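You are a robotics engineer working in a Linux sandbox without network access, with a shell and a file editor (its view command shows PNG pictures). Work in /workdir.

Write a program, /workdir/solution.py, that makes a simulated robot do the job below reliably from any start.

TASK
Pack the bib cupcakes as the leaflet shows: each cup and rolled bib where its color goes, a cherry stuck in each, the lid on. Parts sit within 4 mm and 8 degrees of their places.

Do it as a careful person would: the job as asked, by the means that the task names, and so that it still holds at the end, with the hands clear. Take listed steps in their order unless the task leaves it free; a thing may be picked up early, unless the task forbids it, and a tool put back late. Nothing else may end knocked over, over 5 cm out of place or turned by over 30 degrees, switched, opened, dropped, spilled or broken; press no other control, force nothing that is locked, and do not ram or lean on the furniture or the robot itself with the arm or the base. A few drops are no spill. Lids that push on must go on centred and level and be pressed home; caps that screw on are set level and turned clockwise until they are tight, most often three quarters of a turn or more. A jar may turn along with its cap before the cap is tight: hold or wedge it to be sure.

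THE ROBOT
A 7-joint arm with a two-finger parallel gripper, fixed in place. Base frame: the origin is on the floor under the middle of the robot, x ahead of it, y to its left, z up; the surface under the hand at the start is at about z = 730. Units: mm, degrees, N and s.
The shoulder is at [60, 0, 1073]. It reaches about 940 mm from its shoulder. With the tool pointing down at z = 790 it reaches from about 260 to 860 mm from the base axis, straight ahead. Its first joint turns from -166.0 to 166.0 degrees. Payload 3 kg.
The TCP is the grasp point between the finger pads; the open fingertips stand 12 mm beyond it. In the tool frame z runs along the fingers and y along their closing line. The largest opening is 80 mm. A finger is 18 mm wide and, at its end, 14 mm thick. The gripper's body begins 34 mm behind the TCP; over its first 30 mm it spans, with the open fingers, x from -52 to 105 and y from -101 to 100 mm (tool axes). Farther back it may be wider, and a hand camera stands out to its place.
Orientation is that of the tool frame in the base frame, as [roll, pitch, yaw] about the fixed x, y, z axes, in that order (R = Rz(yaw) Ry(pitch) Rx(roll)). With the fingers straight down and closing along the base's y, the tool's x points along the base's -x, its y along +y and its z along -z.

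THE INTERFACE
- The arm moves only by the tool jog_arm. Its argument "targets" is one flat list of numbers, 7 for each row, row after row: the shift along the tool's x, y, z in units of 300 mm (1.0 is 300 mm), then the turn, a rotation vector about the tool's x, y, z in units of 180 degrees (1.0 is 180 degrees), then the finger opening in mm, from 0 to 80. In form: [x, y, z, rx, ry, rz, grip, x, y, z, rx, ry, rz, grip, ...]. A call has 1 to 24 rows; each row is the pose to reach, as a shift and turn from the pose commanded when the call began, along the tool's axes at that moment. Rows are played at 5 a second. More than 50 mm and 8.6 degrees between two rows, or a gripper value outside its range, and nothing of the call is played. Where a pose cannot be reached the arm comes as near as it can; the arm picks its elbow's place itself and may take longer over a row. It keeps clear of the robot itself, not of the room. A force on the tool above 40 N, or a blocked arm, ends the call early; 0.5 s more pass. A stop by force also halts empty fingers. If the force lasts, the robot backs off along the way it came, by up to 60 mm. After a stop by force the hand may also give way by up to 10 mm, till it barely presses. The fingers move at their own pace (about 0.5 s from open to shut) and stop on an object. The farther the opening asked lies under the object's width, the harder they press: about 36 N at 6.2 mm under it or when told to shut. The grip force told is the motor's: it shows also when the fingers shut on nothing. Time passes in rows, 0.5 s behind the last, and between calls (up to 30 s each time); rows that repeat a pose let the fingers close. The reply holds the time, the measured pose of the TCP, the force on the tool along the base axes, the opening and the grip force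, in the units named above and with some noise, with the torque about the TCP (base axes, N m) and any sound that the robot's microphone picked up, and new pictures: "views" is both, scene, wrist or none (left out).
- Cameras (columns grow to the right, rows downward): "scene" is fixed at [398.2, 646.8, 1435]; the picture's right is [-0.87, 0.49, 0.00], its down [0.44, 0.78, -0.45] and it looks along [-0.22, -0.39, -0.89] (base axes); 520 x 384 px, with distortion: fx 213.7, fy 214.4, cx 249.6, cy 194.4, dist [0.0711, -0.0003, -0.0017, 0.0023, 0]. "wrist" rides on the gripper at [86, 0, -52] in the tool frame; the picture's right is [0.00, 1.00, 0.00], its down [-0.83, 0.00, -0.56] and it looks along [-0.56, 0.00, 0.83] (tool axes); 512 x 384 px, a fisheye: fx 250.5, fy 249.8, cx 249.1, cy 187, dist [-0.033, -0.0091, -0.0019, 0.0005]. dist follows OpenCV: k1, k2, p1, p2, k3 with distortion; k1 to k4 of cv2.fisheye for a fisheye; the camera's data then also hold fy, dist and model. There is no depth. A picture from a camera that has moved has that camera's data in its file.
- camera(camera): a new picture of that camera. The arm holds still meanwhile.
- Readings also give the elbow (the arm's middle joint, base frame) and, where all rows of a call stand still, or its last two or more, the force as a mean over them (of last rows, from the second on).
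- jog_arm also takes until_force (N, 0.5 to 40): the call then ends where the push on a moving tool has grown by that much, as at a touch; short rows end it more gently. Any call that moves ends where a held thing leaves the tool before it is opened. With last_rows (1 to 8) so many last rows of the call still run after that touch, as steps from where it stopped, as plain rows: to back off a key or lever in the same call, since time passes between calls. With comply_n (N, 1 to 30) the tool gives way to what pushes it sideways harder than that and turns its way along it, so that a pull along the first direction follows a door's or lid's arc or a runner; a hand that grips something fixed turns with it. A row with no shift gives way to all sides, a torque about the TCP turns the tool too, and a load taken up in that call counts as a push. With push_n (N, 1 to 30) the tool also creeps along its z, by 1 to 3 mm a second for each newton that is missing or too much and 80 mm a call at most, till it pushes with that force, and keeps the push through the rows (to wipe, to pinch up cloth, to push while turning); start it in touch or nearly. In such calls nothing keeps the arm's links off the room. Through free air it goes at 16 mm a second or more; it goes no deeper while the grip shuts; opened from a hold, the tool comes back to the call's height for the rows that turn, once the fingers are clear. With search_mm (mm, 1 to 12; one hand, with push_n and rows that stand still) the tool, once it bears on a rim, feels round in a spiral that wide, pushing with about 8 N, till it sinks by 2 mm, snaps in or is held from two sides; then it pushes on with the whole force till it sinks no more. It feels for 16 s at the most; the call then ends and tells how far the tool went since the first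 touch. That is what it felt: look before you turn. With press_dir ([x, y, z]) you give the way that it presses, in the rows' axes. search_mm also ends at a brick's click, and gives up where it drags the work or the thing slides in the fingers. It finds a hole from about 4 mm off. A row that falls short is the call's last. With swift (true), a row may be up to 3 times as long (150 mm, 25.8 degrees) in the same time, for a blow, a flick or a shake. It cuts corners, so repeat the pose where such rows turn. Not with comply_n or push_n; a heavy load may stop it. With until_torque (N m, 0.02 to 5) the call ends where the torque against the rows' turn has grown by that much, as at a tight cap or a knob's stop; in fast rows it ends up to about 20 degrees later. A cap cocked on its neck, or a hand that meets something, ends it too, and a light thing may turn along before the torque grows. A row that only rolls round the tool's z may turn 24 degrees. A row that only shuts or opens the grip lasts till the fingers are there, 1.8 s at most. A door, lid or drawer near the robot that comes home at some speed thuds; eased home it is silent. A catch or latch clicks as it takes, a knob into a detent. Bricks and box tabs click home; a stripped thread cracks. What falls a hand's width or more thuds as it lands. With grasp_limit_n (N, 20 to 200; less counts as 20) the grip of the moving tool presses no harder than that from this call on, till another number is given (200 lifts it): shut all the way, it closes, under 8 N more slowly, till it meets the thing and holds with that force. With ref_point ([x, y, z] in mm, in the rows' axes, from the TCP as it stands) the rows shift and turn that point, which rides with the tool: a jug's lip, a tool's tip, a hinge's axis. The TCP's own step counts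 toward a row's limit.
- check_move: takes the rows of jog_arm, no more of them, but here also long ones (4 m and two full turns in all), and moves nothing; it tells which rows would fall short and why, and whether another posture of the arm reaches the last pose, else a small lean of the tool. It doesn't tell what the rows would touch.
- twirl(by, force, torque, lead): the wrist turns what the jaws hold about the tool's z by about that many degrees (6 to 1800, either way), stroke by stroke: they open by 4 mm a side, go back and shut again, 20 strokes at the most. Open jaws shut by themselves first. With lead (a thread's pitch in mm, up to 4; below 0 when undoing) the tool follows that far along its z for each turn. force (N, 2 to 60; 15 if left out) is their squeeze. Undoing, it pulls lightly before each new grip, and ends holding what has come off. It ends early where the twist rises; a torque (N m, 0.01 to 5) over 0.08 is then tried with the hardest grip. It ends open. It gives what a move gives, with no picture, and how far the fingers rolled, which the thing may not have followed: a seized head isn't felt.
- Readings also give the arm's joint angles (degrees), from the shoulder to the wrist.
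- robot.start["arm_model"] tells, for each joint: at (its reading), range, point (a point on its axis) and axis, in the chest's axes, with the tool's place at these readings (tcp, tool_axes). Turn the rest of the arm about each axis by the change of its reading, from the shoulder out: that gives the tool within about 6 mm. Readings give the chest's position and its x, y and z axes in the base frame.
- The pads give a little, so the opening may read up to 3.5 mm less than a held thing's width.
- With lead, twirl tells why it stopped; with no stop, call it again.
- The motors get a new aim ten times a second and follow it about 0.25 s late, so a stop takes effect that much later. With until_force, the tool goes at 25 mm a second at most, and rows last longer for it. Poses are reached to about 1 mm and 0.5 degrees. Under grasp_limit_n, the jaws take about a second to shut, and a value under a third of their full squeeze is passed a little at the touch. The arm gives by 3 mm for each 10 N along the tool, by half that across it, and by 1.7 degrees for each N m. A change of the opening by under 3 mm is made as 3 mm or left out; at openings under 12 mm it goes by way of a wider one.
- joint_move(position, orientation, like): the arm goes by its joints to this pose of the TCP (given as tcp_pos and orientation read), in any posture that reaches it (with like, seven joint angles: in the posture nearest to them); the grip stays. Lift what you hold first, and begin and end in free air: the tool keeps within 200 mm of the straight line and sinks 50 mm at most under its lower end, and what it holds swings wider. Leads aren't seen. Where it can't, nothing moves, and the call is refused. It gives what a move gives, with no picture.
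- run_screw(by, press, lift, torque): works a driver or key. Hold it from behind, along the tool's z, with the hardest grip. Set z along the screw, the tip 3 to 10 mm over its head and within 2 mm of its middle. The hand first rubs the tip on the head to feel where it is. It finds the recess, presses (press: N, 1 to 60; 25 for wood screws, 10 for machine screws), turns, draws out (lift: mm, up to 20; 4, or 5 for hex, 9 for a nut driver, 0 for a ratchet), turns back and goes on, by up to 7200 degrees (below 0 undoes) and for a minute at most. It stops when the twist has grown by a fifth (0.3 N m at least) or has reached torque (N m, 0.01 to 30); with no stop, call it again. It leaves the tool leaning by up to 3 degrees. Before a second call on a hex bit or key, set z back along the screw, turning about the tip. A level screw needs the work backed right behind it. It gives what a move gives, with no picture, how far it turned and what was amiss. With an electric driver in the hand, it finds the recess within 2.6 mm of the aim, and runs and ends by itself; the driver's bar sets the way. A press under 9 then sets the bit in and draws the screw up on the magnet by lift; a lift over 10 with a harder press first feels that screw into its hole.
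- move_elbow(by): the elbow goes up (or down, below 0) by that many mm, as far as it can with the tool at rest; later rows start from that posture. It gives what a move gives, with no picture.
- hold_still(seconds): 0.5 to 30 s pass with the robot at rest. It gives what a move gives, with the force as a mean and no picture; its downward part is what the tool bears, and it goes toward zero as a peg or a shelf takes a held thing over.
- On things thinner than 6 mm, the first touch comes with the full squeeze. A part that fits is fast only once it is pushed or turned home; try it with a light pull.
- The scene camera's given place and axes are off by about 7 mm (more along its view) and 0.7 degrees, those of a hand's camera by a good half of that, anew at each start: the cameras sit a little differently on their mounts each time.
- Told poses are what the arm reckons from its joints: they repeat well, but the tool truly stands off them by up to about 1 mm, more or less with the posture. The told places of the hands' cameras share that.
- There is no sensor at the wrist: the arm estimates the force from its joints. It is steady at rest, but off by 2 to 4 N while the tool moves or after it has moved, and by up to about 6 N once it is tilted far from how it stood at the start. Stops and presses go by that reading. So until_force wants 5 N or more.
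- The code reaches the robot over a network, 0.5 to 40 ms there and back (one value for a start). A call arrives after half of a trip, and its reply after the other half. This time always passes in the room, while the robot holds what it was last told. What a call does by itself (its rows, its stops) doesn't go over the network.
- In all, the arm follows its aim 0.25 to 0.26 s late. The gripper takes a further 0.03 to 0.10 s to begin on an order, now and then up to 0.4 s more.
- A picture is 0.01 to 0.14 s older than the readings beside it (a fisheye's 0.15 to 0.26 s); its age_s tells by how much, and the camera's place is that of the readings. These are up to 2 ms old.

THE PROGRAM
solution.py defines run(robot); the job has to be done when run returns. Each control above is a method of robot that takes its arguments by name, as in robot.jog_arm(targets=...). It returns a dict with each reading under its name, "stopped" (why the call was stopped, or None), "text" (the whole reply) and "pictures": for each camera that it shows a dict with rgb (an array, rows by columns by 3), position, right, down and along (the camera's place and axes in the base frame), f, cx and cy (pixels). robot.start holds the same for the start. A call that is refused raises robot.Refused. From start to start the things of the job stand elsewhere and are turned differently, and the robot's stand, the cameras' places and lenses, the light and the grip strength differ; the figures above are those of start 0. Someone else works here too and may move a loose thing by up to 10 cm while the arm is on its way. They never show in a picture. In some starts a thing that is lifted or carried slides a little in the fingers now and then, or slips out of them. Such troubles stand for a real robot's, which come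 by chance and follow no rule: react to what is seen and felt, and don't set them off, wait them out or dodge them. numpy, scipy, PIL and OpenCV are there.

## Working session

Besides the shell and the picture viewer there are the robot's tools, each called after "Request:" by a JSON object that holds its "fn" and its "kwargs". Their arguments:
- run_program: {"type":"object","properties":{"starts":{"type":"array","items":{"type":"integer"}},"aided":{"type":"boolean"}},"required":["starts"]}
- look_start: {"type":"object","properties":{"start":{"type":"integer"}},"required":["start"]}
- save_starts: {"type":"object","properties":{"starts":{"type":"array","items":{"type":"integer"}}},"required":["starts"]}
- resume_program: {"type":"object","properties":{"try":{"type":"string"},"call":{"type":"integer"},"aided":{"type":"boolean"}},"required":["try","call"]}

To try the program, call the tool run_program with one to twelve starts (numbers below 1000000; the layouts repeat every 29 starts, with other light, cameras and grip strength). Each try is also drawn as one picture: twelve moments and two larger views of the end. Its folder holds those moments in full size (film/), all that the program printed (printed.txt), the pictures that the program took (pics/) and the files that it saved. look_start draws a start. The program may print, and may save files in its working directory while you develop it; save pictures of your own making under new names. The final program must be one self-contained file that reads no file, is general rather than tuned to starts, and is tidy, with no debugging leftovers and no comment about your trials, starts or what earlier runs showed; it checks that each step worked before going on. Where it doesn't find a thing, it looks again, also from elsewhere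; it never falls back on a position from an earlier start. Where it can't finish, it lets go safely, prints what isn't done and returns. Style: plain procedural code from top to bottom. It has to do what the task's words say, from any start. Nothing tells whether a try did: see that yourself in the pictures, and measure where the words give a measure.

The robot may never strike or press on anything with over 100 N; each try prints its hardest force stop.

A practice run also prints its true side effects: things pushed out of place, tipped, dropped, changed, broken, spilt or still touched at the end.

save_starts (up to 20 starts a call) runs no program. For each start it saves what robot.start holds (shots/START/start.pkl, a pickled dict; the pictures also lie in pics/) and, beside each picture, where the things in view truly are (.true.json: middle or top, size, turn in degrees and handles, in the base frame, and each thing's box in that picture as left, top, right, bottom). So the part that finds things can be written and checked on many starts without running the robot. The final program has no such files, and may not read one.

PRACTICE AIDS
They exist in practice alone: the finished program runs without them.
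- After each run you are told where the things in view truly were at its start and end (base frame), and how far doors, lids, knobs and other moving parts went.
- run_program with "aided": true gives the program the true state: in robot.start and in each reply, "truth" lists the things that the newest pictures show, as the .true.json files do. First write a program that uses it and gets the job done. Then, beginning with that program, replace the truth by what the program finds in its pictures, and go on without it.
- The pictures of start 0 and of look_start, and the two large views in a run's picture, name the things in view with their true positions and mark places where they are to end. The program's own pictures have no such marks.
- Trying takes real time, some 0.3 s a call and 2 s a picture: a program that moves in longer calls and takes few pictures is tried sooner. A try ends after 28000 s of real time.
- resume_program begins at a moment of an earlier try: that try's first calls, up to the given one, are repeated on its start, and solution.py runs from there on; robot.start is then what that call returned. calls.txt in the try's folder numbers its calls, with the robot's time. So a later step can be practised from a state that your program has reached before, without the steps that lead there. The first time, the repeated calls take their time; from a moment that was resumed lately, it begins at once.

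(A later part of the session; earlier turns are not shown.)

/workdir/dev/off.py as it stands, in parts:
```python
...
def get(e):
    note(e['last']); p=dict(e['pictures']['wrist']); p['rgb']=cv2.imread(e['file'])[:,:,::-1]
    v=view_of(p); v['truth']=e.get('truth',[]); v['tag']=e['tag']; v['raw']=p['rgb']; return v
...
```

```bash
cd /workdir; cat src/d_find.py
```

```text
# ---------------------------------------------------------------- reading the pictures

def fan(angles, step):
    """Directions all round that stand off from straight down by these angles."""
    return np.array([way(heading) * np.sin(angle) - UP * np.cos(angle) for angle in np.radians(angles)
                     for heading in np.linspace(0, 360, int(360 * np.sin(angle) / step) + 1, endpoint=False)])


def heart_marks(box, view):
    """For each wall that the picture shows well, by its quarter turns from the front: how clear a heart is on it."""
    marks, eye = {}, lens_of(view)[0]
    for quarter in range(4):
        wall = dict(box, R=box["R"] @ rz(90 * quarter))
        strip = world(wall, grid(range(-70, 71, 2), [-84.5], [8, 11, 14]))
        middle = world(wall, [0, -84.5, 11])
        if size(np.diff(project(view, np.array([middle - UP * 11, middle + UP * 11])), axis=0))[0] > 9 \
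                and local(wall, eye)[1] < -110 and in_sight(view, strip, box).mean() > 0.95:
            warm = sample(shade(view, "warm"), project(view, strip)).reshape(-1, 3).mean(1)
            marks[quarter] = np.convolve(warm[30:41], np.ones(4) / 4, "valid").max() - np.median(warm)
    return marks


def legs_mark(insert, views):
    """Above 0 if the insert's folded legs, and so its tab, run along its x axis; below 0 if across."""
    total = weights = 1e-9
    for view, quarter in itertools.product(views, range(4)):
        side = dict(insert, R=insert["R"] @ rz(90 * quarter))
        points = world(side, grid(range(-50, 51, 5), [-77.2], [8]))
        seen = in_sight(view, points, insert) & (local(side, lens_of(view)[0])[1] < -77)
        high = size(project(view, points + UP * 10) - project(view, points))
        weight = seen * np.maximum(high - 1.2, 0)
        total += (-1) ** quarter * weight @ (2 * sample(shade(view, "yellow"), project(view, points)) - 1)
        weights += weight.sum()
    return total / weights


def showing(thing, views):
    """The share of a cup, bib or cherry that shows its colour where it is thought to be; None if it is out of sight."""
    spread = grid([-1, 0, 1], [-1, 0, 1], [0])
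    points = world(thing, {"cup": spread * 12 + UP * 36, "bib": spread * 10 + UP * 48, "cherry": spread * 3}[thing["kind"]])
    values = np.concatenate([sample(shade(view, thing["colour"]), project(view, points))[in_sight(view, points, thing)]
                             for view in views])
    return values.mean() if len(values) > 4 else None


def aim_stick(cherry, views, directions):
    """Turn a cherry so that its stick points in that one of the directions where the pictures show it best."""
    marks, run = 0, np.r_[12:34, 36:42]
    for view in views:
        points = cherry["p"] + run[:, None, None] * directions
        side = 4.5 * unit(np.cross(directions, lens_of(view)[0] - cherry["p"]))
        on, left, right = (sample(shade(view, "wood"), project(view, points + s * side)) for s in (0, 1, -1))
        marks += np.where(run < STICK, 1 / 22, -1 / 12) @ ((on - (left + right) / 2) * sample(view["open"], project(view, points)))
    cherry["R"] = align(-UP, directions[marks.argmax()])
    return marks.max() / len(views)


def floor_at(p):
    """Height of the surface that a loose thing at this place rests on."""
    return TRAY_FLOOR if (abs(local(S["tray"], p)[:2]) < [130, 185]).all() else TABLE


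def refit(thing, views, reach=8.0):
    """Fit a thing that rests where it is thought to, within what its support allows."""
    spread = {"tray": [5, 5, 0.01, 0.01, 0.01, 3], "insert": [9, 9, 1, 1, 1, 5], "lid": [9, 9, 0.2, 0.2, 0.2, 5],
              "cherry": [5, 5, 0.01, 3, 3, 3]}.get(thing["kind"], [9, 9, 0.01, 0.01, 0.01, 5])
    thing["share"] = fit(thing, views, spread, reach)
    return thing["share"]


def posed(thing, middle, heading, angle):
    """A copy of a round thing with its middle at a place and its axis leaning by an angle towards a heading."""
    R = rz(heading) @ turn([0, angle, 0])
    return dict(thing, R=R, p=middle - R[:, 2] * MIDDLE[thing["kind"]])


def rested(thing):
    """A copy of a round thing, raised or lowered until it touches the tray or the table."""
    angle = np.radians(lean(thing))
    height = max(r * np.sin(angle) - z * np.cos(angle) for r, z in PROFILES[thing["kind"]])
    return dict(thing, p=np.r_[thing["p"][:2], floor_at(middle_of(thing)) + height])


def find_loose(kind, colour, count, views, middle, extent):
    """The cups or bibs of a colour that the pictures show standing or lying outside the box."""
    found = []
    for thing in search(make(kind, np.r_[middle[:2], TRAY_FLOOR], colour=colour), views, extent, count=count + 3, apart=40):
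        if thing["score"] > 0.4 and min(abs(local(S[key], thing["p"])[:2]).max() for key in ("box", "lid")) > 100:
            upright = [rested(dict(thing, p=thing["p"] + shift)) for shift in (0, *(9 * way(a) for a in (0, 120, 240)))]
            best = max(upright, key=lambda each: refit(each, views, 12))
            if best["share"] < 0.7 and len(found) < count:
                lying = [rested(posed(thing, middle_of(thing), heading, 81)) for heading in range(0, 360, 30)]
                best = max([best] + lying, key=lambda each: refit(each, views, 12) - 0.12 * (lean(each) > 45))
            if best["share"] > 0.35 and all(size(middle_of(best) - middle_of(other)) > 35 for other in found):
                found.append(best)
    return sorted(found, key=lambda thing: -thing["score"] - thing["share"])[:count]


def find_cherries(count, views, middle, extent):
    """The cherries that stand in their blocks or lie about, from pictures that were taken from different places."""
    found, views = [], [dict(view, open=view["open"].copy()) for view in views]
    for x, y in HOLDERS:
        cherry = search(make("cherry", world(S["tray"], [x, y, 39.5]), colour="red"), views, 5)[0]
        if min([1] + [s for s in (showing(cherry, [view]) for view in views) if s is not None]) > 0.5 and cherry["score"] > 0.5:
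            found.append(cherry)
    for cherry in found:
        for view in views:
            cover(view, world(cherry, corners("cherry")[:24] * 0.8), 1)
    lying = search(make("cherry", np.r_[middle[:2], TRAY_FLOOR + BALL - 2], colour="red"), views, extent, count=12, apart=14)
    for cherry in lying:
        if cherry["score"] > 0.4 and all(distance(S[key], cherry["p"]) > 12 for key in ("box", "lid", "leaflet")):
            cherry["p"][2] = floor_at(cherry["p"]) + BALL
            refit(cherry, views, 5)
            aim_stick(cherry, views, fan([78], 4))
            found.append(cherry)
    return found[:count]


# ---------------------------------------------------------------- looking round

def overlook(p, height, ahead=0.27, turns=(0, 35, -35, 70)):
    """Poses from which the camera sees a place well, the best first."""
    poses = [aimed(p, bearing(p) + angle, tilt) for angle in turns for tilt in (0, -10, 10, -20, 20, 30)]
    return [shifted(pose, axes(pose) @ [ahead * height, 0, -height]) for pose in poses]


def visit(poses):
    """A picture from the first of these poses that the arm gets to, as a list: empty if it gets to none."""
    if not travel(poses):
        return []
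    square_up()
    view = look()
    if S["load"] is not None and S["load"]["kind"] != "lid":
        cover(view, shell(outside(view["tool"], S["load"])))
    return [view]


def keep(thing):
    """Enter the only thing of its kind."""
    S["things"] = [other for other in S["things"] if other["kind"] != thing["kind"]] + [thing]
    S[thing["kind"]] = thing


def forget(thing):
    S["things"] = [other for other in S["things"] if other is not thing]


def glance(angle):
    return visit([aimed(way(angle) * 450 + UP * 1060, angle)])


def find_large(kind, views):
    """The best match for the tray, insert, lid or leaflet round the box."""
    box = S["box"]["p"]
    if kind == "leaflet":
        model = make(kind, box + way(bearing(box)) * 220, turn([58, 0, 0]))
        return search(model, views, 220, bearing(box) - 90 + np.arange(-45, 46, 3))[0]
    if kind == "tray":
        return search(make(kind, box), views, 500, range(0, 360, 4))[0]
    return search(make(kind, box + UP * 5), views, 560, range(0, 90, 4))[0]


def survey():
    """Look over the table from high up until the box and what stands round it are found."""
    start = bearing(S["pose"])
    angles, views, boxes, wanted = [], [], [], [start]
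    while wanted and len(angles) < 10:
        angles.append(wanted[0])
        views += glance(wanted[0])
        balance(views)
        boxes += search(make("box", way(wanted[0]) * 650 + UP * TABLE), views[-1:], 520, range(0, 90, 5))
        box = max(boxes, key=lambda thing: thing["score"])
        wanted = [bearing(box["p"]) + angle for angle in (0, -27, 27) if box["score"] > 0.7]
        wanted += [start + angle for angle in (45, -45, 90, -90) if box["score"] < 0.85]
        wanted = [angle for angle in wanted if min(abs(angle - np.array(angles))) > 10]
    keep(search(make("box", box["p"]), views, 60, range(0, 90, 2))[0])
    for kind, least in ("tray", 1.0), ("insert", 0.5), ("lid", 0.45), ("leaflet", 0.85):
        thing = find_large(kind, views)
        for angle in -50, 50, -75, 75:
            if thing["score"] < least:
                views += glance(bearing(box["p"]) + angle)
                thing = find_large(kind, views)
        if thing["score"] < least and kind != "leaflet":
            raise Trouble("the %s was not found" % kind)
        keep(thing)
    return views


def calibrate(far):
    """Measure how the hand's camera sits on its mount, from pictures of the insert from all round."""
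    insert, near = S["insert"], []
    for angle, tilt in (-90, -25), (0, 0), (90, 0):
        heading = bearing(insert["p"]) + angle
        near += visit([aimed(insert["p"] + UP * up + way(heading) * tilt / 2.5, heading + more, tilt)
                       for more in (0, -20, 20) for up in (115, 140, 165)])
    fit(insert, far + near, [20, 20, 10, 3, 3, 10], 12, lens=True)
    share = fit(insert, far + near, [20, 20, 10, 3, 3, 10], 4, lens=True, pads=True)
    if share < 0.85 or len(near) < 2:
        S["lens"] = np.zeros(6)
        raise Trouble("the pictures of the insert do not agree")
    S["calibrated"] = True
    if legs_mark(insert, far + near) < 0:
        insert["R"] = insert["R"] @ rz(90)
    for kind, turns in ("box", range(-6, 7)), ("tray", range(-6, 7)), ("lid", range(-6, 7)), ("leaflet", range(-6, 7, 2)):
        keep(search(S[kind], far, 25, turns)[0])
    refit(S["lid"], far + near, 6)


def move_box(box):
    """Enter the box's new place; what is packed goes with it."""
    for thing in S["things"]:
        if thing.get("packed"):
            thing.update(outside(box, inside(S["box"], thing)))
    S["box"].update(box)


def track_box(views, reach=6.0):
    """Measure the box again where it was. Returns whether it is there."""
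    box = dict(S["box"])
    found = bool(views) and refit(box, views, reach) > 0.4
    if found:
        move_box(box)
    return found


def find_box():
    """Look for the box round its last place, from more and more sides."""
    old, views = dict(S["box"]), []
    for aside in 0, 170, -170:
        views += visit(overlook(old["p"] + way(bearing(old["p"]) + 90) * aside, 280))
        move_box(search(old, views, 160, range(-44, 45, 2))[0] if views else old)
        if S["box"].get("score", 0) > 0.7 and track_box(views):
            return
    move_box(old)
    raise Trouble("the box was not found")


def find_front():
    """Look at the walls of the box until the heart shows, and turn the box's frame to that wall."""
    box, plain = S["box"], []
    for quarter in sorted(range(4), key=lambda q: abs(wrap(yaw(box) + 90 * q + 60 - bearing(box["p"])))):
        heading = yaw(box) + 90 * quarter + 90
        views = visit([aimed(box["p"] + UP * 120 - way(heading) * back, heading, tilt)
                       for back, tilt in ((70, 0), (70, -12), (55, -12), (55, -25), (30, -25))])
        if views and not track_box(views, 10):
            find_box()
            raise Trouble("the box has moved")
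        mark = heart_marks(box, views[0]).get(quarter) if views else None
        if mark is not None and mark > 0.12:
            break
        if mark is not None and mark < 0.05:
            plain.append(quarter)
    else:
        if len(plain) != 3:
            raise Trouble("the heart on the box was not found")
        quarter = 6 - sum(plain)
    box["R"] = box["R"] @ rz(90 * quarter)
    S["front"] = True


def find_flat(kind):
    """Look for the insert or the lid round its last place, where it may lie askew on something."""
    old, views = S[kind], []
    place = np.r_[old["p"][:2], TABLE]
    for aside in 0, 150, -150:
        views += visit(overlook(place + way(bearing(place) + 90) * aside, 270))
        if len(views) > 1:
            starts = [search(make(kind, place + UP * z), views, 220, range(0, 90, 3))[0] for z in (5, 22, 40)]
            thing, level = dict(max(starts, key=lambda start: start["score"])), starts[0]
            for reach in 14, 6:
                thing["share"] = fit(thing, views, [10, 10, 10, 8, 8, 5], reach)
            if refit(level, views) > thing["share"] - 0.1:
                thing = level
            if thing["score"] > 0.35 and thing["share"] > 0.55:
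                if kind == "insert" and legs_mark(thing, views) < 0:
                    thing["R"] = thing["R"] @ rz(90)
                keep(thing)
                return thing
    raise Trouble("the %s was not found" % kind)


def sort_of(thing):
    return thing["kind"], thing["colour"]


def missing(sort):
    """How many things of a kind and colour are not packed yet."""
    return sum(task[:2] == sort for task in open_tasks())


def read_tray(sort):
    """Look over the tray afresh and enter what is on it. Returns the loose things of one kind and colour."""
    views, found = [], []
    for angle, ahead, height in (0, 0.27, 225), (70, 0.1, 215), (-45, 0.27, 260), (140, 0.2, 300):
        views += visit(overlook(S["tray"]["p"] + UP * 5, height, ahead, [angle, angle * 0.7 + 15]))
        if len(views) < (2 if sort[0] == "cherry" else 1):
            continue
        tray = search(S["tray"], views, 130, range(-30, 31, 2))[0]
        if tray["score"] > 1 and refit(tray, views) > 0.3:
            keep(tray)
        S["things"] = [thing for thing in S["things"] if thing["kind"] not in ROUND or thing.get("packed")]
        middle, complete = S["tray"]["p"], True
        for other in [("bib", bib) for _, _, bib in PLAN] + [("cup", "brown"), ("cup", "white")]:
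            found = find_loose(*other, missing(other), views, middle, 290) if missing(other) else []
            complete &= len(found) == missing(other) and all(lean(thing) < 45 for thing in found)
            S["things"] += found
        if sort[0] == "cherry":
            S["things"] += find_cherries(missing(sort), views, middle, 290)
        else:
            S["things"] += [make("cherry", world(S["tray"], [x, y, 39.5]), colour="red") for x, y in HOLDERS]
        found = [thing for thing in S["things"] if sort_of(thing) == sort and not thing.get("packed")]
        if found and (complete or len(views) > 1):
            break
    return found


def views_round(p, height, ahead=0.0):
    """Pictures of a place from two sides."""
    S["opening"] = 80.0
    views = visit(overlook(p, height, ahead, [np.clip(S["pose"][3] - bearing(p), -40, 130), 45, 0]))
    first = S["pose"][3] - bearing(p)
    side = 1 if first < 45 else -1
    return views + visit(overlook(p, height, ahead, [first + side * angle for angle in (100, 70, -70, 45)]))


def examine(thing):
    """Find a round thing's place and attitude afresh from two sides, whatever it rests on. Returns the pictures."""
    middle, kind = middle_of(thing), thing["kind"]
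    views = views_round(middle, 75 if kind == "cherry" else 110)
    if len(views) < 2:
        raise Trouble("no way to look at the %s" % name(thing))
    if kind == "cherry":
        best = max((search(dict(thing, p=middle + UP * z, R=np.eye(3)), views, 20)[0] for z in range(-12, 13, 3)),
                   key=lambda each: each["score"])
        fit(best, views, [4, 4, 4, 0.01, 0.01, 0.01], 4)
        best["mark"] = aim_stick(best, views, fan(range(36, 111, 4), 4))
        if best["mark"] < 0.45:
            best["R"] = np.eye(3)
    else:
        same = dict(thing)
        starts = [posed(thing, middle, heading, angle) for angle, step in ((0, 360), (40, 60), (81, 30))
                  for heading in range(0, 360, step)]
        for start, reach in itertools.product(starts, (12, 4)):
            start["share"] = fit(start, views, [8, 8, 8, 12, 12, 12], reach, make("frame", middle_of(start)))
        best = max(starts, key=lambda start: start["share"])
        if refit(same, views) > best["share"] - 0.12:
            best = same
    if (best["score"] if kind == "cherry" else best["share"]) < 0.5:
        raise Trouble("the %s is not where it was" % name(thing))
    thing.update(best)
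    return views


def find_fallen(sort, place):
    """Look for a round thing near a place, also in the box and on other things."""
    place = np.r_[place[:2], TRAY_FLOOR]
    views = views_round(place, 240, 0.2)
    for view, thing in itertools.product(views, S["things"]):
        if sort_of(thing) == sort:
            cover(view, shell(thing), 1)
    heights = range(4, 72, 8) if sort[0] == "cherry" else range(-5, 50, 12)
    spots = [spot for z in heights if views
             for spot in search(make(sort[0], place + UP * z, colour=sort[1]), views, 240, count=3)
             if spot["score"] > 0.3 and min(distance(S[key], middle_of(spot)) for key in ("box", "lid", "leaflet")) > 5]
    for _ in range(3):
        if spots:
            thing = max(spots, key=lambda spot: spot["score"])
            spots = [spot for spot in spots if size(spot["p"] - thing["p"]) > 35]
            S["things"].append(thing)
            try:
                examine(thing)
                return thing
            except Trouble:
                forget(thing)
    raise Trouble("no %s was found" % name(make(sort[0], place, colour=sort[1])))


def measure_stick(cherry):
    """Find which way the stick of a lying cherry points, from both of its sides."""
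    planes = []
    for angles in (90, 60, 120), (-90, -60, -120), (0,), (180,):
        headings = [bearing(cherry["R"][:, 2]) + angle - bearing(cherry["p"]) for angle in angles]
        for view in visit(overlook(cherry["p"], 70, 0, headings)) if len(planes) < 2 else []:
            cherry["p"] = search(dict(cherry, R=np.eye(3)), [view], 12)[0]["p"]
            refit(cherry, [view], 3)
            if aim_stick(cherry, [view], fan([78], 4)) < 0.2 or refit(cherry, [view], 2) < 0.5:
                raise Trouble("the cherry is not where it was")
            planes.append(unit(np.cross(lens_of(view)[0] - cherry["p"], cherry["R"][:, 2])))
    if len(planes) == 2 and size(np.cross(*planes)) > 0.3:
        axis = unit(np.cross(*planes))
        cherry["R"] = align(UP, axis * np.sign(axis @ cherry["R"][:, 2]))
    if 70 < lean(cherry) < 85 and abs(rested(cherry)["p"][2] - cherry["p"][2]) < 3:
        cherry.update(rested(posed(cherry, cherry["p"], bearing(cherry["R"][:, 2]), 78)))
```

```bash
cd /workdir; cat src/e_job.py
```

```text
# ---------------------------------------------------------------- taking and setting down

# For each kind: tilts of the hand and openings to take it with, grip force, widths that show it is held, opening that
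# lets it go, how far over its seat it is looked at, how far it may be left to sink by itself, and the step between
# the turns in which it may sit.
HANDLING = {
    "insert": {"tilts": [0, -10, -20, 10], "openings": [34], "force": 30, "widths": (0.3, 4.5), "release": 20,
               "hover": 42, "drop": 0, "step": 180},
    "cup": {"tilts": [0, -8, -16, 8, 16], "openings": [20, 15], "force": 24, "widths": (0.6, 8), "release": 13,
            "hover": 42, "drop": 2, "step": 15},
    "bib": {"tilts": [0, -8, -16, 8, 16], "openings": [68, 58], "force": 30, "widths": (38, 50), "release": 55,
            "hover": 44, "drop": 7, "step": 15},
    "cherry": {"tilts": [0, -15, 15, -30, 27, 38], "openings": [34, 26, 23], "force": 30, "widths": (13, 19), "release": 28,
               "hover": 38, "drop": 7, "step": 15},
    "lid": {"tilts": [0, 8, 14, 20, 25, 30, -10], "openings": [40], "force": 200, "widths": (14, 20), "release": 34,
            "hover": 66, "drop": 0, "step": 90},
}
# Tilts of the hand for a thing that lies on its side: to set it upright, and only to lay it elsewhere.
RIGHTING = {"cup": [-48, -43, -53], "bib": [-41, -46, -36], "cherry": [-39, -45, -33, -51]}
SHIFTING = {"cup": [-26, -34, 24], "bib": [0, -12, 12, -24], "cherry": [0, -12, 12, -24, 24, -33]}
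BACK = 62.0             # how far before a grip the hand stops to look
LIFT = 85.0


def lying(thing):
    return lean(thing) > 45


def grips(thing, tilts):
    """Poses in which the hand can take a thing, each with a cost."""
    kind, options = thing["kind"], []
    if kind == "cherry" and lying(thing):
        for tilt, angle, back, aside in itertools.product(tilts, (0, -12, 12, -24, 24, -44, 44), (0, 180), (0, -4, 4)):
            astride = tilt > 0 if back else tilt < 0        # the fingertips then stand on both sides of the stick
            if (not astride or abs(angle) < 30) and (abs(tilt) < 35 or not (back or aside)):
                heading = bearing(thing["R"][:, 2]) + angle + back
                low = TIPS * np.cos(np.radians(tilt)) + 9 * abs(np.sin(np.radians(tilt)))
                pose = aimed(thing["p"] + UP * (low + 1.6 - BALL) + way(heading) * aside, heading, tilt)
                options.append((abs(tilt - tilts[0]) / 8 + abs(angle) / 12 + abs(aside) / 3, pose))
        return options
    turns = [(abs(tilt) / 10, heading, tilt) for tilt in tilts for heading in range(0, 360, HANDLING[kind]["step"])]
    if kind in ROUND and lying(thing):
        thing = posed(thing, middle_of(thing), bearing(thing["R"][:, 2]), lean(thing))
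        turns = [(number / 2, heading, tilt + sign * lean(thing)) for number, tilt in enumerate(tilts)
                 for heading, sign in ((0, 1), (180, -1)) if abs(tilt + sign * lean(thing)) < (60 if kind == "cup" else 100)]
    for cost, heading, tilt in turns:
        R = thing["R"] @ axes([0, 0, 0, heading, tilt, 0])
        if kind == "cup":
            for side in -1, 1:
                wall = world(thing, UP * 37.5 + side * 26 * way(heading + 90) - way(heading) * tilt / 10)
                options.append((cost, pose_of(wall, turn(-9.5 * side * thing["R"] @ way(heading)) @ R)))
        else:
            heights = {"insert": (PLATE + 19, PLATE + 27), "bib": (45, 49.5), "cherry": (2,), "lid": (99.8,)}[kind]
            options += [(cost + 4 * number, pose_of(world(thing, UP * height), R)) for number, height in enumerate(heights)]
    return options


def in_hand(thing, pose):
    """A thing in the frame of the tool; a round one is turned about its axis to face as the tool does."""
    load = inside(tool_at(pose), thing)
    if load["kind"] in ROUND:
        load["R"] = align(-UP, load["R"][:, 2]) @ FLIP
    return load


def seat_pose(load, goal):
    R = goal["R"] @ load["R"].T
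    return pose_of(goal["p"] - R @ load["p"], R)


def tightness(room):
    return 0.3 * max(0, 10 - room)


def plan_drop(load, goals, start, joints, ease):
    """The number of the best of the goals that the arm can bring its load to; None if there is none."""
    how, options = HANDLING[load["kind"]], []
    for number, goal in enumerate(goals):
        seat = seat_pose(load, goal)
        room = clearance([shifted(seat, UP * how["drop"])], how["release"])
        if room > 1:
            options.append((tightness(room) * 3 + abs(seat[3] - start[3]) / 200, number, seat))
    for _, number, seat in sorted(options, key=lambda option: option[0]):
        hover = shifted(seat, UP * how["hover"])
        if within_reach([hover, seat], ease) and route(start, joints, hover, how["widths"][1], load, ease, [seat]):
            return number
    return None


def before(grip, back=BACK):
    return shifted(grip, -back * axes(grip)[:, 2])


def plan_grip(thing, tilts, goals, eases=EASE, least=1.0):
    """The best grip and opening from which the thing can be brought to one of the goals; None if there is none."""
    how, options = HANDLING[thing["kind"]], []
    for cost, grip in grips(thing, tilts):
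        shut = clearance([grip], np.mean(how["widths"]), skip=thing)
        for number, opening in enumerate(how["openings"]) if shut > least else []:
            room = clearance([before(grip, back) for back in (0, 4, 8, 13, 20, 30, 45, BACK)], opening, skip=thing)
            if room > least:
                options.append((cost + number + tightness(min(room, shut)) + 4 * (room < 2.5)
                                + abs(grip[3] - S["pose"][3]) / 100, grip, opening))
            if room > 7:
                break
    for ease in eases:
        for _, grip, opening in sorted(options, key=lambda option: option[0]):
            lifted = shifted(grip, UP * LIFT)
            if within_reach([before(grip), grip, lifted], ease):
                found = route(S["pose"], S["joints"], before(grip), opening, None, ease, [grip, lifted])
                forget(thing)
                works = found and (not goals or plan_drop(in_hand(thing, grip), goals, lifted, found[1], ease) is not None)
                S["things"].append(thing)
                if works:
                    return grip, opening
    return None


def check_near(thing, view):
    """Measure a thing again from close by, and make sure that its neighbours are where they were."""
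    if thing["kind"] == "cherry":
        thing["p"] = search(dict(thing, R=np.eye(3)), [view], 12)[0]["p"]
    if refit(thing, [view], 8) < 0.4 or (thing["kind"] in ROUND and (showing(thing, [view]) or 0) < 0.5):
        raise Trouble("the %s is not where it was" % name(thing))
    for other in S["things"]:
        if other["kind"] in ("cup", "bib") and not other.get("packed") and size(other["p"] - thing["p"]) < 170:
            seen = showing(other, [view])
            if seen is not None and seen < 0.25:
                raise Trouble("the %s has moved" % name(other))


def take(thing, tilts, goals):
    """Go to a thing, look at it once more, grip it and lift it."""
    how, looked = HANDLING[thing["kind"]], None
    for _ in range(5):
        found = plan_grip(thing, tilts, goals)
        if found is None:
            raise Trouble("no way to take the %s" % name(thing))
        grip, S["opening"] = found
        if looked is not None and size(before(grip)[:3] - looked[:3]) < 7 and abs(grip - looked)[3:].max() < 7:
            break
        if not travel([before(grip)], [grip]):
            raise Trouble("no way to the %s" % name(thing))
        looked = S["pose"]
        check_near(thing, look())
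    else:
        raise Trouble("the %s does not stay in its place" % name(thing))
    move([before(grip)])
    if not feel_to(grip, 6 if thing["kind"] == "lid" else 2.5):
        play([before(grip)])
        raise Trouble("the hand met something on its way to the %s" % name(thing))
    set_grip(0, grasp_limit_n=how["force"])
    if not how["widths"][0] < S["width"] < how["widths"][1]:
        set_grip(found[1])
        play([before(grip)])
        raise Trouble("the grip on the %s failed" % name(thing))
    forget(thing)
    S["load"], S["taken"], S["lost"] = in_hand(thing, S["pose"]), grip, None
    centred = [0, 1] if thing["kind"] == "cup" else [1]
    S["load"]["p"][centred] = in_hand(thing, grip)["p"][centred]
    play([shifted(S["pose"], UP * 16)], 4)
    check_grip()
    move([shifted(grip, UP * LIFT)])


def holding():
    low, high = HANDLING[S["load"]["kind"]]["widths"]
    return low < S["width"] < high and S["squeeze"] > 10


def check_grip():
    if not holding():
        raise Trouble("the %s has slipped out of the hand" % name(S["load"]))


def measure_load():
    """Look how the load sits in the hand. Returns the picture, for what it shows beside the load."""
    check_grip()
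    view, load, kind = look(), S["load"], S["load"]["kind"]
    spread = {"cherry": [1.5, 0.5, 1.5, 3, 3, 3], "insert": [3, 0.5, 3, 1, 4, 1], "lid": [2, 0.5, 2, 1, 3, 1],
              "cup": [1, 0.5, 2, 1, 3, 0.5], "bib": [2, 0.3, 2, 0.5, 3, 0.01]}[kind]
    best, least = outside(view["tool"], load), 0.35
    for angle, x, z in [(0, 0, 0)] + list(itertools.product((0, -12, 12), (0, -4, 4), (0, 5))):
        held = outside(view["tool"], outside(make("slide", [x, 0, z], turn([0, angle, 0])), load))
        if kind == "cherry" and least > 0.35:
            fit(held, [view], spread[:3] + [0.01] * 3, 6, view["tool"])
            aim_stick(held, [view], fan(range(0, 17 + abs(angle), 2), 2) @ held["R"].T)
        share = fit(held, [view], spread, 4, view["tool"])
        if share > least:
            best, least = held, share + 0.12
        if least > (0.97 if kind == "cherry" else 0.75):
            break
    S["load"] = in_hand(best, S["pose"])
    if kind != "lid":
        cover(view, shell(best))
    return view


def lower(seat, kind):
    """Lower the load to its seat, feeling for what is in the way. Returns whether it got there."""
    how = HANDLING[kind]
    move([shifted(seat, UP * how["hover"])])
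    for _ in range(how["drop"]):
        if min(clearance([seat], opening) for opening in (S["width"], how["release"])) < 1.2:
            seat = shifted(seat, UP)
    play([shifted(seat, -UP * (0.5 if kind in ROUND else 3))], max(2, how["hover"] / 21), until_force=6)
    if S["pose"][2] < seat[2] + 2.5:
        return True
    check_grip()
    move([shifted(S["pose"], UP * 10)])
    return False


def bring(task):
    """Carry the load over its place, look again at both and lower it until it sits."""
    kind, number, jams = task[0], None, 0
    for _ in range(8):
        check_grip()
        for ease in EASE:
            number = plan_drop(S["load"], goals_of(task), S["pose"], S["joints"], ease) if number is None else number
        if number is None:
            raise Trouble("no way to set the %s down" % name(S["load"]))
        planned = seat_pose(S["load"], goals_of(task)[number])
        if not travel([shifted(planned, UP * HANDLING[kind]["hover"])], [planned]):
            raise Trouble("no way to carry the %s" % name(S["load"]))
        view = measure_load()
        if not track_box([view], 5) and (kind != "insert" or jams):
            find_box()
            number = None
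            continue
        if kind in ("cup", "cherry"):
            support = dict(under(task))
            if fit(support, [view], [2, 2, 0.01, 0.01, 0.01, 1], 3) > 0.5:
                under(task).update(support)
        seat = seat_pose(S["load"], goals_of(task)[number])
        if size(seat[:3] - planned[:3]) < 6:
            aside = way(seat[3] + (0, 0, 0, 180, 90, -90)[jams % 6]) * (jams > 1) * (2.2 if kind == "cherry" else 1.4)
            if lower(shifted(seat, aside), kind):
                return
            jams += 1
    raise Trouble("the %s does not go into its place" % name(S["load"]))


def let_go(place, task=None):
    """Open the fingers and draw the hand up. Returns the thing, which is entered at a place as packed or loose."""
    thing, S["load"] = dict(S["load"], p=place["p"], R=place["R"], packed=task), None
    S["things"].append(thing)
    if thing["kind"] not in ROUND:
        keep(thing)
    set_grip(max(HANDLING[thing["kind"]]["release"], S["width"] + 9))
    play([before(S["pose"], 14) if lying(thing) else shifted(S["pose"], UP * 16)], 4)
    move([shifted(S["pose"], UP * 35)])
    return thing


def set_down(seat):
    """Lower the load from above a pose until it rests, and let it go."""
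    play([shifted(seat, -UP)], 2, until_force=6)
    return let_go(outside(tool_at(S["pose"]), S["load"]))


def put_back():
    """Set the load down where it was taken; if there is no way there, where it is."""
    seat = S["taken"]
    if not travel([shifted(seat, UP * up) for up in (40, 70)], [seat]):
        seat = shifted(S["pose"], UP * (TABLE - shell(outside(tool_at(S["pose"]), S["load"]))[:, 2].min()))
    S["lost"] = set_down(seat)


# ---------------------------------------------------------------- things that lie on their side

def room_at(points, skip):
    return np.min([distance(thing, points) for thing in S["things"] if thing is not skip], 0)


def lay_out(thing):
    """Lay a thing on a free part of the tray, with its foot towards the robot. Returns it as it lies there."""
    take(thing, SHIFTING[thing["kind"]], None)
    load, held = S["load"], outside(tool_at(S["pose"]), S["load"])
    spots = world(S["tray"], grid(range(-80, 81, 20), range(-140, 81, 20), [5 + BALL]))
    costs = abs(size(spots[:, :2]) - 620) - 8 * np.minimum(room_at(spots, None), 80)
    for spot, angle in itertools.product(spots[costs.argsort()[:6]], (20, 45, -5, 70)):
        place = dict(held, R=rz(bearing(spot) + angle - bearing(held["R"][:, 2])) @ held["R"])
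        place["p"] = spot - place["R"][:, 2] * MIDDLE[thing["kind"]]
        seat = seat_pose(load, rested(place))
        if clearance([seat], HANDLING[thing["kind"]]["release"]) > 2 and travel([shifted(seat, UP * 40)], [seat]):
            return set_down(seat)
    raise Trouble("no place to lay the %s down" % name(thing))


def sweep(cherry):
    """With the shut fingers, push a cherry that lies against something out into the open."""
    ball, tip, options = cherry["p"], world(cherry, -UP * STICK), []
    least = min(BALL, room_at(ball, cherry)) - 0.7
    for heading, length in itertools.product(yaw(S["tray"]) + np.arange(0, 360, 15), (16, 24, 34, 44)):
        path = np.linspace(2, length, 12)[:, None] * way(heading)
        room = room_at(ball + path, cherry)
        if room.min() > least:
            cost = length / 8 - min(room[-1], 34) + 6 * (room_at(tip + path, cherry).min() < 1)
            for angle, aside, outward in itertools.product(range(0, 360, 90), (0, -3, 3), (0, 14)):
                R = turn(outward * way(bearing(ball) - 90)) @ axes([0, 0, 0, heading + angle, 0, 0])
                half, low = (14.2 if angle % 180 else 9), 9 * abs(R[2, 0]) + 14.2 * abs(R[2, 1])
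                tips = ball - way(heading) * (BALL + half + 3 + outward / 7) + way(heading + 90) * aside + UP * (low + 1.4)
                options.append((cost + half / 3 + abs(aside) + outward / 2, pose_of(tips - TIPS * R[:, 2], R),
                                way(heading) * (length + 3)))
    for _, start, push in sorted(options, key=lambda option: option[0]):
        end, over = shifted(start, push), shifted(start, UP * 50)
        if clearance(steps(start, [end], 4), 0, skip=cherry) > 1.2 and clearance(steps(over, [start], 5), 0) > 0.5:
            S["opening"] = 0.0
            if travel([over], [start, end]):
                if feel_to(start, 1.5):
                    feel_to(end)
                play([shifted(S["pose"], UP * 12 - unit(push) * 3)], 4)
                move([shifted(S["pose"], UP * 40)])
                cherry["p"] = ball + push
                return cherry
    raise Trouble("the cherry cannot be freed")


def make_ready(thing, task):
    """Measure a thing that lies on its side, and shift it until the hand can take it so as to set it upright."""
    kind = thing["kind"]
    for attempt in range(6):
        if attempt or kind != "cherry":
            examine(thing)
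        if kind == "cherry" and lying(thing):
            measure_stick(thing)
        if not lying(thing) or plan_grip(thing, RIGHTING[kind], goals_of(task), EASE[:2 + attempt // 2], 3.0):
            return thing
        if kind == "cherry" and not plan_grip(thing, SHIFTING[kind], None, EASE, 3.0):
            thing = sweep(thing)
        else:
            thing = lay_out(thing)
    raise Trouble("no way to set the %s upright" % name(thing))


# ---------------------------------------------------------------- the steps of the leaflet

def packed():
    return {thing["packed"]: thing for thing in S["things"] if thing.get("packed")}


def open_tasks():
    return [task for task in TASKS if task not in packed()]


def under(task):
    """The packed thing that takes a cup, bib or cherry."""
    kind = {"cup": "insert", "bib": "cup", "cherry": "bib"}[task[0]]
    return next(thing for done, thing in packed().items() if done[0] == kind and done[2] in (task[2], (0, 0)))


def goals_of(task):
    """The place of a thing in the box, in each of the turns in which it may sit there."""
    kind, box = task[0], S["box"]
    if kind == "cherry":
        p = world(under(task), UP * 55.5) + UP * 11.2
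    elif kind in ROUND:
        holes = world(S["insert"], grid([-40.5, 40.5], [-40.5, 40.5], [0]))
        p = holes[size(holes - world(box, [*task[2], 0])).argmin()]
        p[2] = TABLE + BOX_FLOOR + (3 if kind == "bib" else 0)
    else:
        p = world(box, UP * (BOX_FLOOR if kind == "insert" else BOX_SHOULDER))
    return [make("goal", p, rz(yaw(box) + angle)) for angle in range(0, 360, HANDLING[kind]["step"])]


def sits(thing, task):
    """Whether a thing is in its place."""
    goal = dict(thing, **{key: goals_of(task)[0][key] for key in "pR"})
    askew = 0 if thing["kind"] in ROUND else abs(wrap(yaw(thing) - yaw(goal), HANDLING[thing["kind"]]["step"]))
    return size(middle_of(thing) - middle_of(goal)) < 3.8 and max(lean(thing), askew) < 7.5


def inspect():
    """A picture of the box from above, which is measured again in it."""
    S["opening"] = 80.0
    box = S["box"]
    nearest = np.clip(S["pose"][3] - bearing(box["p"]), -30, 110)
    views = visit(overlook(box["p"] + UP * 60, 95, 0, [nearest, 45, 0]))
    if not track_box(views) and not S["lid"].get("packed"):
        find_box()
        views = visit(overlook(box["p"] + UP * 60, 95, 0))
    return views


def confirm(thing):
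    """Make sure that a thing that was set down sits in its place; if not, it counts as loose again."""
    task = thing["packed"]
    if thing["kind"] != "cherry" and refit(thing, inspect(), 4) > 0.35 and sits(thing, task):
        return
    thing["packed"], S["lost"] = None, thing
    if thing["kind"] in ROUND:
        track_box(examine(thing))
    else:
        thing = find_flat(thing["kind"])
    if not sits(thing, task):
        raise Trouble("the %s is not in its place" % name(thing))
    thing["packed"], S["lost"] = task, None


def choose(task):
    """Find the thing that is to be packed next."""
    kind, sort = task[0], task[:2]
    if kind not in ROUND:
        views = inspect()
        for thing in packed().values():
            seen = showing(thing, views) if thing["kind"] == "cherry" else None
            if seen is not None and seen < 0.4:
                confirm(thing)
        return S[kind] if S["lost"] is None else find_flat(kind)
    found = read_tray(sort)
    if not found or (S["lost"] is not None and len(found) < missing(sort)):
        return find_fallen(sort, (S["lost"] or S["tray"])["p"])
    if kind == "cherry":
        return min(found, key=lambda thing: (lying(thing), -room_at(thing["p"], thing)))
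    return min(found, key=lambda thing: (not lying(thing), abs(size(thing["p"][:2]) - 620)))


def pack(task):
    """One step of the leaflet: take a thing, set it in its place and check it."""
    kind = task[0]
    if S["load"] is None:
        thing = choose(task)
        if sits(thing, task):
            thing["packed"], S["lost"] = task, None
            return
        if kind in ROUND and lying(thing):
            thing = make_ready(thing, task)
        take(thing, RIGHTING[kind] if kind in ROUND and lying(thing) else HANDLING[kind]["tilts"], goals_of(task))
        if kind == "cherry":
            measure_load()
    bring(task)
    if kind == "lid":
        play([shifted(S["pose"], -UP * 6)], 1, until_force=12)
    held = outside(tool_at(S["pose"]), S["load"])
    confirm(let_go(min(goals_of(task), key=lambda goal: abs(wrap(yaw(goal) - yaw(held)))), task))


def recover(task, failures):
    """After a step that failed: see whether the load is still held, get the hand clear and look round again."""
    if S["load"] is not None:
        set_grip(0)
        if not holding():
            S["lost"], S["load"] = outside(tool_at(S["pose"]), S["load"]), None
            if task[0] not in ROUND:
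                keep(make(task[0], np.r_[middle_of(S["lost"])[:2], TABLE + 20], rz(yaw(S["lost"]))))
    elif task[0] not in ROUND and S["front"]:
        S["lost"] = S[task[0]]
    if S["pose"][2] < TABLE + 150:
        play([shifted(S["pose"], UP * (TABLE + 150 - S["pose"][2]))], 20)
    if S["load"] is not None and failures % 2 == 0:
        put_back()
    if S["load"] is None and S["front"] and failures % 3 == 0:
        find_box()
        find_flat("lid")


def attempt(step, *details):
    """Carry out a step. Returns whether it worked."""
    try:
        step(*details)
        return True
    except (Trouble, S["robot"].Refused) as trouble:
        print("Trouble: %s." % trouble)
        return False


def work_on(task):
    if not S["calibrated"]:
        calibrate(survey())
    if not S["front"]:
        find_front()
    pack(task)


def withdraw():
    if S["load"] is not None:
        put_back()
    S["opening"] = 80.0
    angle = bearing(S["pose"])
    if not travel([aimed(way(angle) * reach + UP * (TABLE + 260), angle + 30) for reach in (560, 480, 640)]):
        move([shifted(S["pose"], UP * 60)])


def run(robot):
    begin(robot)
    failures = collections.Counter()
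    while open_tasks() and max(failures.values(), default=0) < 9:
        task = open_tasks()[0]
        if not attempt(work_on, task):
            failures[task] += 1
            attempt(recover, task, failures[task])
    attempt(withdraw)
    for kind, colour, place in open_tasks():
        print("Not done: the %s at %s in the box." % (name({"kind": kind, "colour": colour}), place))
    if not open_tasks():
        print("The box is packed.")
```

```bash
cd /workdir; cat dev/hook.py; cat dev/ed.py; cat dev/tr.sh; cat dev/lg.py
```

```text
# ---------------- dev: recording and tracing
import pickle, time, copy, traceback
np.set_printoptions(suppress=True, precision=1, linewidth=170)
KIND={'cupcake box':'box','card insert':'insert','clear lid':'lid','baking cup':'cup','rolled bib':'bib','felt cherry pick':'cherry','bib tray':'tray'}
class Rec:
    def __init__(s, robot):
        s.r = robot; s.start = robot.start; s.Refused = robot.Refused; s.log = []; s.n = 0; s.pic = 0; s.stack = []; s.shares = []
        s.truth = robot.start.get('truth', []); s.add('start', {}, robot.start); s.out = open('trace.txt', 'w')
    def add(s, call, kw, rep):
        e = {k: v for k, v in rep.items() if k not in ('pictures', 'text')}
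        e['n'] = s.n; e['call'] = call; e['tag'] = '/'.join(s.stack); e['kw'] = {k: v for k, v in kw.items() if k != 'targets'}
        e['row'] = kw.get('targets', [])[-7:]
        e['text'] = [l for l in rep['text'].split('\n') if l.split(':')[0] not in rep]
        e['pictures'] = {c: {k: v for k, v in p.items() if k != 'rgb'} for c, p in (rep.get('pictures') or {}).items()}
        if e['pictures'] and 'truth' in rep: s.truth = rep['truth']
        if e['pictures'] and s.n: s.pic += 1
        if s.n: e['S'] = copy.deepcopy({k: v for k, v in S.items() if k not in ('robot', 'arm')})
        s.log.append(e)
        if rep.get('stopped'): say('STOP', rep['stopped'][:70], np.array(rep['tcp_pos']), 'F', np.array(rep['wrist_force']), 'w', rep['gripper_width'])
        if call == 'joint_move': say('elbow', np.array(rep['joint angles']).round(), 't', rep['time_s'], 'moved', np.array(rep['tcp_pos']) - S['pose'][:3])
        for k in rep:
            if 'sound' in k: say('SOUND', rep[k])
    def __getattr__(s, call):
        def f(**kw):
            rep = getattr(s.r, call)(**kw); s.n += 1; s.add(call, kw, rep); return rep
        return f
def say(*a):
    R = S['robot']; print('c%d p%d %s:' % (R.n, R.pic, '/'.join(R.stack[-2:])), *a, file=R.out, flush=True)
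def versus(t):
    mid = world(t, UP * {'box':18,'insert':24,'lid':48,'cup':19,'bib':28,'tray':9,'cherry':-12.7}.get(t['kind'], 0))
    T = [x for x in S['robot'].truth if KIND.get(x['name']) == t['kind']]
    if not T: return 'at %s lean %.0f' % (t['p'], lean(t))
    x = min(T, key=lambda x: size(mid - x['centre'])); out = 'err %s' % (mid - x['centre'])
    if t['kind'] in ('box', 'insert', 'lid', 'tray'): out += ' yaw %.1f' % wrap(yaw(t) - x['yaw'], 90)
    if t['kind'] == 'cherry' and x['tilt'] > 45: out += ' dir %.0f' % wrap(bearing(-t['R'][:, 2]) - x['yaw'] - 90)
    return out + ' lean %.1f/%d' % (lean(t), x['tilt'])
def trace(fname):
    f = globals()[fname]
    def g(*a, **k):
        R = S['robot']; R.stack.append(fname); t0 = time.process_time()
        try: r = f(*a, **k)
        except Trouble as e:
            if not getattr(e, 'said', 0): say('TROUBLE', e); e.said = 1
            raise
        finally: R.stack.pop()
        if fname == 'take': say('took', name(S['load']), 'pose', S['pose'].round(), 'w', S['width'], 'j', S['joints'].round())
        if fname == 'lower': say('seated' if r else 'JAM', 'pose', S['pose'], 'dz %.1f' % (S['pose'][2] - a[0][2]), 'j', S['joints'].round())
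        if fname in ('examine', 'find_flat'): t = a[0] if fname == 'examine' else r; say(fname, name(t), t['p'], versus(t), {k: round(float(t[k]), 2) for k in ('score', 'share', 'mark') if k in t})
        if fname == 'sweep': say('swept to', r['p'])
        if fname == 'measure_load': say('load', S['load']['p'], S['load']['R'][:, 2].round(2).tolist(), 'w', S['width'], versus(outside(tool_at(S['pose']), S['load'])), R.shares[0], max(R.shares), len(R.shares)); R.shares = []
        if fname == 'measure_stick': say('stick', versus(a[0]))
        if fname == 'calibrate': say('lens', S['lens'].round(2).tolist(), [(t['kind'], round(float(t.get('score', 0)), 2)) for t in S['things']])
        if fname == 'plan_grip' and (r is None or time.process_time() - t0 > 3): say('plan', r, '%.1fs' % (time.process_time() - t0))
        if fname == 'read_tray': say('tray', [(name(t) + '*' * int(lying(t)), round(float(t.get('share', t.get('score', 0))), 2)) for t in S['things'] if t['kind'] in ROUND and 'score' in t and not t.get('packed')])
        return r
    globals()[fname] = g
for _n in '''survey calibrate find_front find_box inspect read_tray take check_near plan_grip bring measure_load let_go confirm measure_stick lay_out
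  lower examine find_flat find_fallen sweep put_back recover withdraw'''.split():
    if _n in globals(): trace(_n)
_fit = fit
def fit(t, *a, **k):
    q = _fit(t, *a, **k)
    if not {'read_tray', 'measure_load', 'examine', 'measure_stick'} & set(S['robot'].stack): say('fit', name(t), '%.2f' % q, versus(t))
    if 'measure_load' in S['robot'].stack: S['robot'].shares.append(round(float(q), 2))
    return q
_run = run
RESUME = None
if RESUME:
    import base64, zlib
    _begin = begin
    def begin(robot):
        old, arm_model = pickle.loads(zlib.decompress(base64.b64decode(RESUME)))
        robot.start = dict(arm_model, **robot.start); start = robot.start
        robot.start = dict(start, **arm_model); _begin(robot); S.update(old)
        for kind in ('box', 'tray', 'insert', 'lid', 'leaflet'): S[kind] = next((t for t in S['things'] if t['kind'] == kind), S[kind])
        if 'orientation' in start: note(start)
def run(robot):
    R = Rec(robot); S['robot'] = R
    try: _run(R)
    except Exception: say(traceback.format_exc()); raise
    finally: pickle.dump(R.log, open('log.pkl', 'wb'))
def sub(f,a,b):
    f='/workdir/src/%s.py'%{'a':'a_head','b':'b_move','c':'c_see','d':'d_find','e':'e_job'}[f]
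    s=open(f).read(); assert s.count(a)==1,(f,a,s.count(a)); open(f,'w').write(s.replace(a,b))
def cut(f,a,b,new):
    f='/workdir/src/%s.py'%{'a':'a_head','b':'b_move','c':'c_see','d':'d_find','e':'e_job'}[f]
    s=open(f).read(); i=s.index(a); j=s.index(b,i) if b else len(s); open(f,'w').write(s[:i]+new+s[j:])
#!/bin/bash
# tr.sh RUN FROM TO : compact trace between call numbers
awk -v a=${2:-0} -v b=${3:-9999} '{n=substr($1,2)+0; if(n>=a&&n<=b)print}' /workdir/runs/$1*/trace.txt | sed 's/stopped in row [0-9]*: the force on the tool changed by as much as was aske\?d\?/force/; s/  */ /g' | cut -c1-${4:-170}
# load a traced run: E=load(dir); v=at(E,picture number) restores S as it was and gives the view
from off import *
import copy
def load(d):
    d=glob.glob('/workdir/runs/%s*'%d)[0] if not d.startswith('/') else d
    L=pickle.load(open(d+'/log.pkl','rb')); R=Fake(); R.start=L[0]; begin(R)
    files=sorted(glob.glob(d+'/pics/*_wrist.png'),key=lambda f:int(os.path.basename(f).split('_')[0]))
    E=[e for e in L if 'wrist' in e['pictures']]
    files=files[-len(E):] if len(files)>=len(E) else [None]*(len(E)-len(files))+files
    for e,f in zip(E,files): e['file']=f
    return E
def at(E,i):
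    e=E[i]; S.update(copy.deepcopy(e['S'])); p=dict(e['pictures']['wrist']); p['rgb']=cv2.imread(e['file'])[:,:,::-1]
    v=view_of(p); v['truth']=e.get('truth',[]); v['tag']=e['tag']; v['raw']=p['rgb']; return v
if __name__=='__main__':
    # lg.py run cols scale overlay pics...
    E=load(sys.argv[1]); sc=float(sys.argv[3]); ims=[]
    for i in map(int,sys.argv[5:]):
        v=at(E,i); im=canvas(v,sc)
        if int(sys.argv[4]) and 'white' in S:
            for t in S['things']+([outside(v['tool'],S['load'])] if S['load'] else []):
                if t['kind']!='leaflet' and size(t['p']-v['p'])<330: show(im,v,t,sc,int(sc>1.5))
        im=im[::-1,::-1].copy(); cv2.putText(im,'%d %s'%(i,v['tag'].split('/')[-1]),(3,14),0,.5,(0,255,255),1); ims.append(im)
    tile(ims,int(sys.argv[2]))
```

```bash
cd /workdir/dev; cat q16.py; ls ../runs | tail -22; cat off.py | head -40
```

```text
# confirm / check_near regression for cups and bibs
from lg import *
import sol
res={}
for run in sys.argv[1:]:
    E=load(run)
    for i,e in enumerate(E):
        if e['tag'].endswith('confirm/inspect') or e['tag'].endswith('take'):
            v=at(E,i); tr=[x for x in v['truth']]
            if e['tag'].endswith('take'): t=min([t for t in S['things']],key=lambda t:size(middle_of(t)-S['pose'][:3]+UP*80))
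            else: t=S['things'][-1]; track_box([v])
            if t['kind'] not in('cup','bib'): continue
            q=refit(t,[v],4 if 'conf' in e['tag'] else 8)
            x=min([x for x in tr if KIND.get(x['name'])==t['kind']],key=lambda x:size(x['centre']-middle_of(t)))
            res.setdefault((e['tag'].split('/')[-1],name(t)),[]).append('%.2f/%.1f'%(q,size((middle_of(t)-x['centre'])[:2])))
for k in sorted(res): print(k,*res[k])
013_start64
014_start64
015_start64
016_start64
017_start64
018_start14
018_start64
019_start64
020_start64
020_start67
021_start64
022_start64
022_start70
023_start60
023_start70
023_start72
024_start60
024_start70
024_start72
025_start118
025_start121
025_start137
# offline helpers: load recorded runs as views
import sys,os,glob,pickle,json,time,numpy as np,cv2
np.set_printoptions(suppress=True,precision=1,linewidth=170)
src=''.join(open(f).read() for f in sorted(glob.glob('/workdir/src/*.py'))); open('/workdir/dev/sol.py','w').write(src)
sys.path.insert(0,'/workdir/dev')
import sol; from sol import *
KIND={'cupcake box':'box','card insert':'insert','clear lid':'lid','baking cup':'cup','rolled bib':'bib','felt cherry pick':'cherry','bib tray':'tray','bib cupcake leaflet':'leaflet'}
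class Fake: pass
def open_run(d):
    L=pickle.load(open(d+'/log.pkl','rb')); R=Fake(); R.start=L[0]; begin(R)
    files=sorted(glob.glob(d+'/pics/*_wrist.png'),key=lambda f:int(os.path.basename(f).split('_')[0])); E=[]; last=None
    for e in L:
        if 'orientation' in e: last=e
        if 'wrist' in e['pictures']: e['last']=last; e['file']=files[len(E)] if len(E)<len(files) else None; E.append(e)
    return E
def get(e):
    note(e['last']); p=dict(e['pictures']['wrist']); p['rgb']=cv2.imread(e['file'])[:,:,::-1]
    v=view_of(p); v['truth']=e.get('truth',[]); v['tag']=e['tag']; v['raw']=p['rgb']; return v
def from_truth(t):
    k=KIND.get(t['name']); c=np.array(t['centre'],float); R=rz(t['yaw'])
    if k=='cherry':
        if t['tilt']<20: return make(k,c+UP*12.6,colour='red')
        R=R@turn([t['tilt'],0,0]); return make(k,np.r_[(c+R[:,2]*12.7)[:2],743.7],R,'red')
    if k: return make(k,c-UP*{'box':18,'insert':24,'lid':48,'cup':19,'bib':28,'tray':9,'leaflet':0}[k],R)
def truth(v,k=None): return [x for x in map(from_truth,v['truth']) if x and (k is None or x['kind']==k)]
def canvas(v,sc=2,gam=.8): return cv2.resize((255*(v['raw'][:,:,::-1]/255.)**gam).astype(np.uint8),None,fx=sc,fy=sc,interpolation=cv2.INTER_CUBIC)
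def dots(im,uv,col,sc=2,r=0):
    for u in uv:
        x,y=np.round((u+.5)*sc-.5).astype(int); cv2.circle(im,(int(x),int(y)),r,col,-1)
def show(im,v,t,sc=2,r=1):
    P,n,o,s=find_edges(v,t,1.2); uv=project(v,P); ok=abs(o)<np.maximum(s,.8)
    dots(im,uv[ok],(0,255,0),sc,r); dots(im,uv[~ok],(255,0,255),sc,r)
def tile(ims,cols,out='/workdir/dev/a.png'):
    H=max(i.shape[0] for i in ims);W=max(i.shape[1] for i in ims)
    ims=[cv2.copyMakeBorder(i,0,H-i.shape[0],0,W-i.shape[1],0) for i in ims]
    while len(ims)%cols: ims.append(np.zeros_like(ims[0]))
    cv2.imwrite(out,np.vstack([np.hstack(ims[i:i+cols]) for i in range(0,len(ims),cols)]))
RUNS=sorted(glob.glob('/workdir/runs/01[12]_*'))
CAL=pickle.load(open('/workdir/dev/cal.pkl','rb')) if os.path.exists('/workdir/dev/cal.pkl') else {}
def prep(d,cal=True):
```

```bash
cd /workdir/dev; R="024_start60 024_start70 024_start72 025_start118 025_start121 025_start137 023_start70 023_start72 022_start70"; python q16.py $R | grep bib; cat > q18.py <<'E'
from lg import *
import sol
old=sol.edges
def edges2(thing,eye):
    P=old(thing,eye)
    if thing['kind']=='bib' and thing.get('packed') and len(P)>1: return P[1:]
    return P
sol.edges=edges2
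exec(open('q16.py').read())
E
python q18.py $R | grep 'inspect.*bib'
```

```text
('inspect', 'blue bib') 0.93/1.5 0.92/1.4 0.76/0.8 0.97/1.0 0.91/0.6
('inspect', 'green bib') 0.93/2.0 0.90/1.6 0.91/1.0 0.94/1.4 0.88/0.7 0.45/2.7
('inspect', 'pink bib') 0.87/1.4 0.90/0.9 0.85/0.5 0.98/1.0 0.89/0.4
('inspect', 'yellow bib') 0.63/0.8 0.79/0.3 0.67/3.0 0.65/1.1 0.61/1.0
('take', 'blue bib') 0.91/1.2 0.86/0.8 0.88/1.0 0.92/1.7 0.88/1.7 0.87/1.3
('take', 'green bib') 0.92/1.3 0.94/1.3 0.88/1.8 0.93/1.6 0.91/1.8 0.98/0.7
('take', 'pink bib') 0.88/1.6 0.94/0.4 0.86/1.2 0.88/1.4 0.86/1.7
('take', 'yellow bib') 0.93/1.0 0.86/0.4 0.83/1.9 0.92/1.8 0.90/1.6
('inspect', 'blue bib') 1.00/1.4 1.00/1.2 1.00/0.9 1.00/1.0 1.00/0.5
('inspect', 'green bib') 1.00/2.0 1.00/1.4 0.96/0.9 1.00/1.4 0.96/0.7 0.00/0.6
('inspect', 'pink bib') 1.00/1.4 1.00/1.0 1.00/0.6 1.00/1.0 0.98/0.4
('inspect', 'yellow bib') 0.94/0.9 1.00/0.4 1.00/0.6 1.00/1.1 1.00/1.0
```

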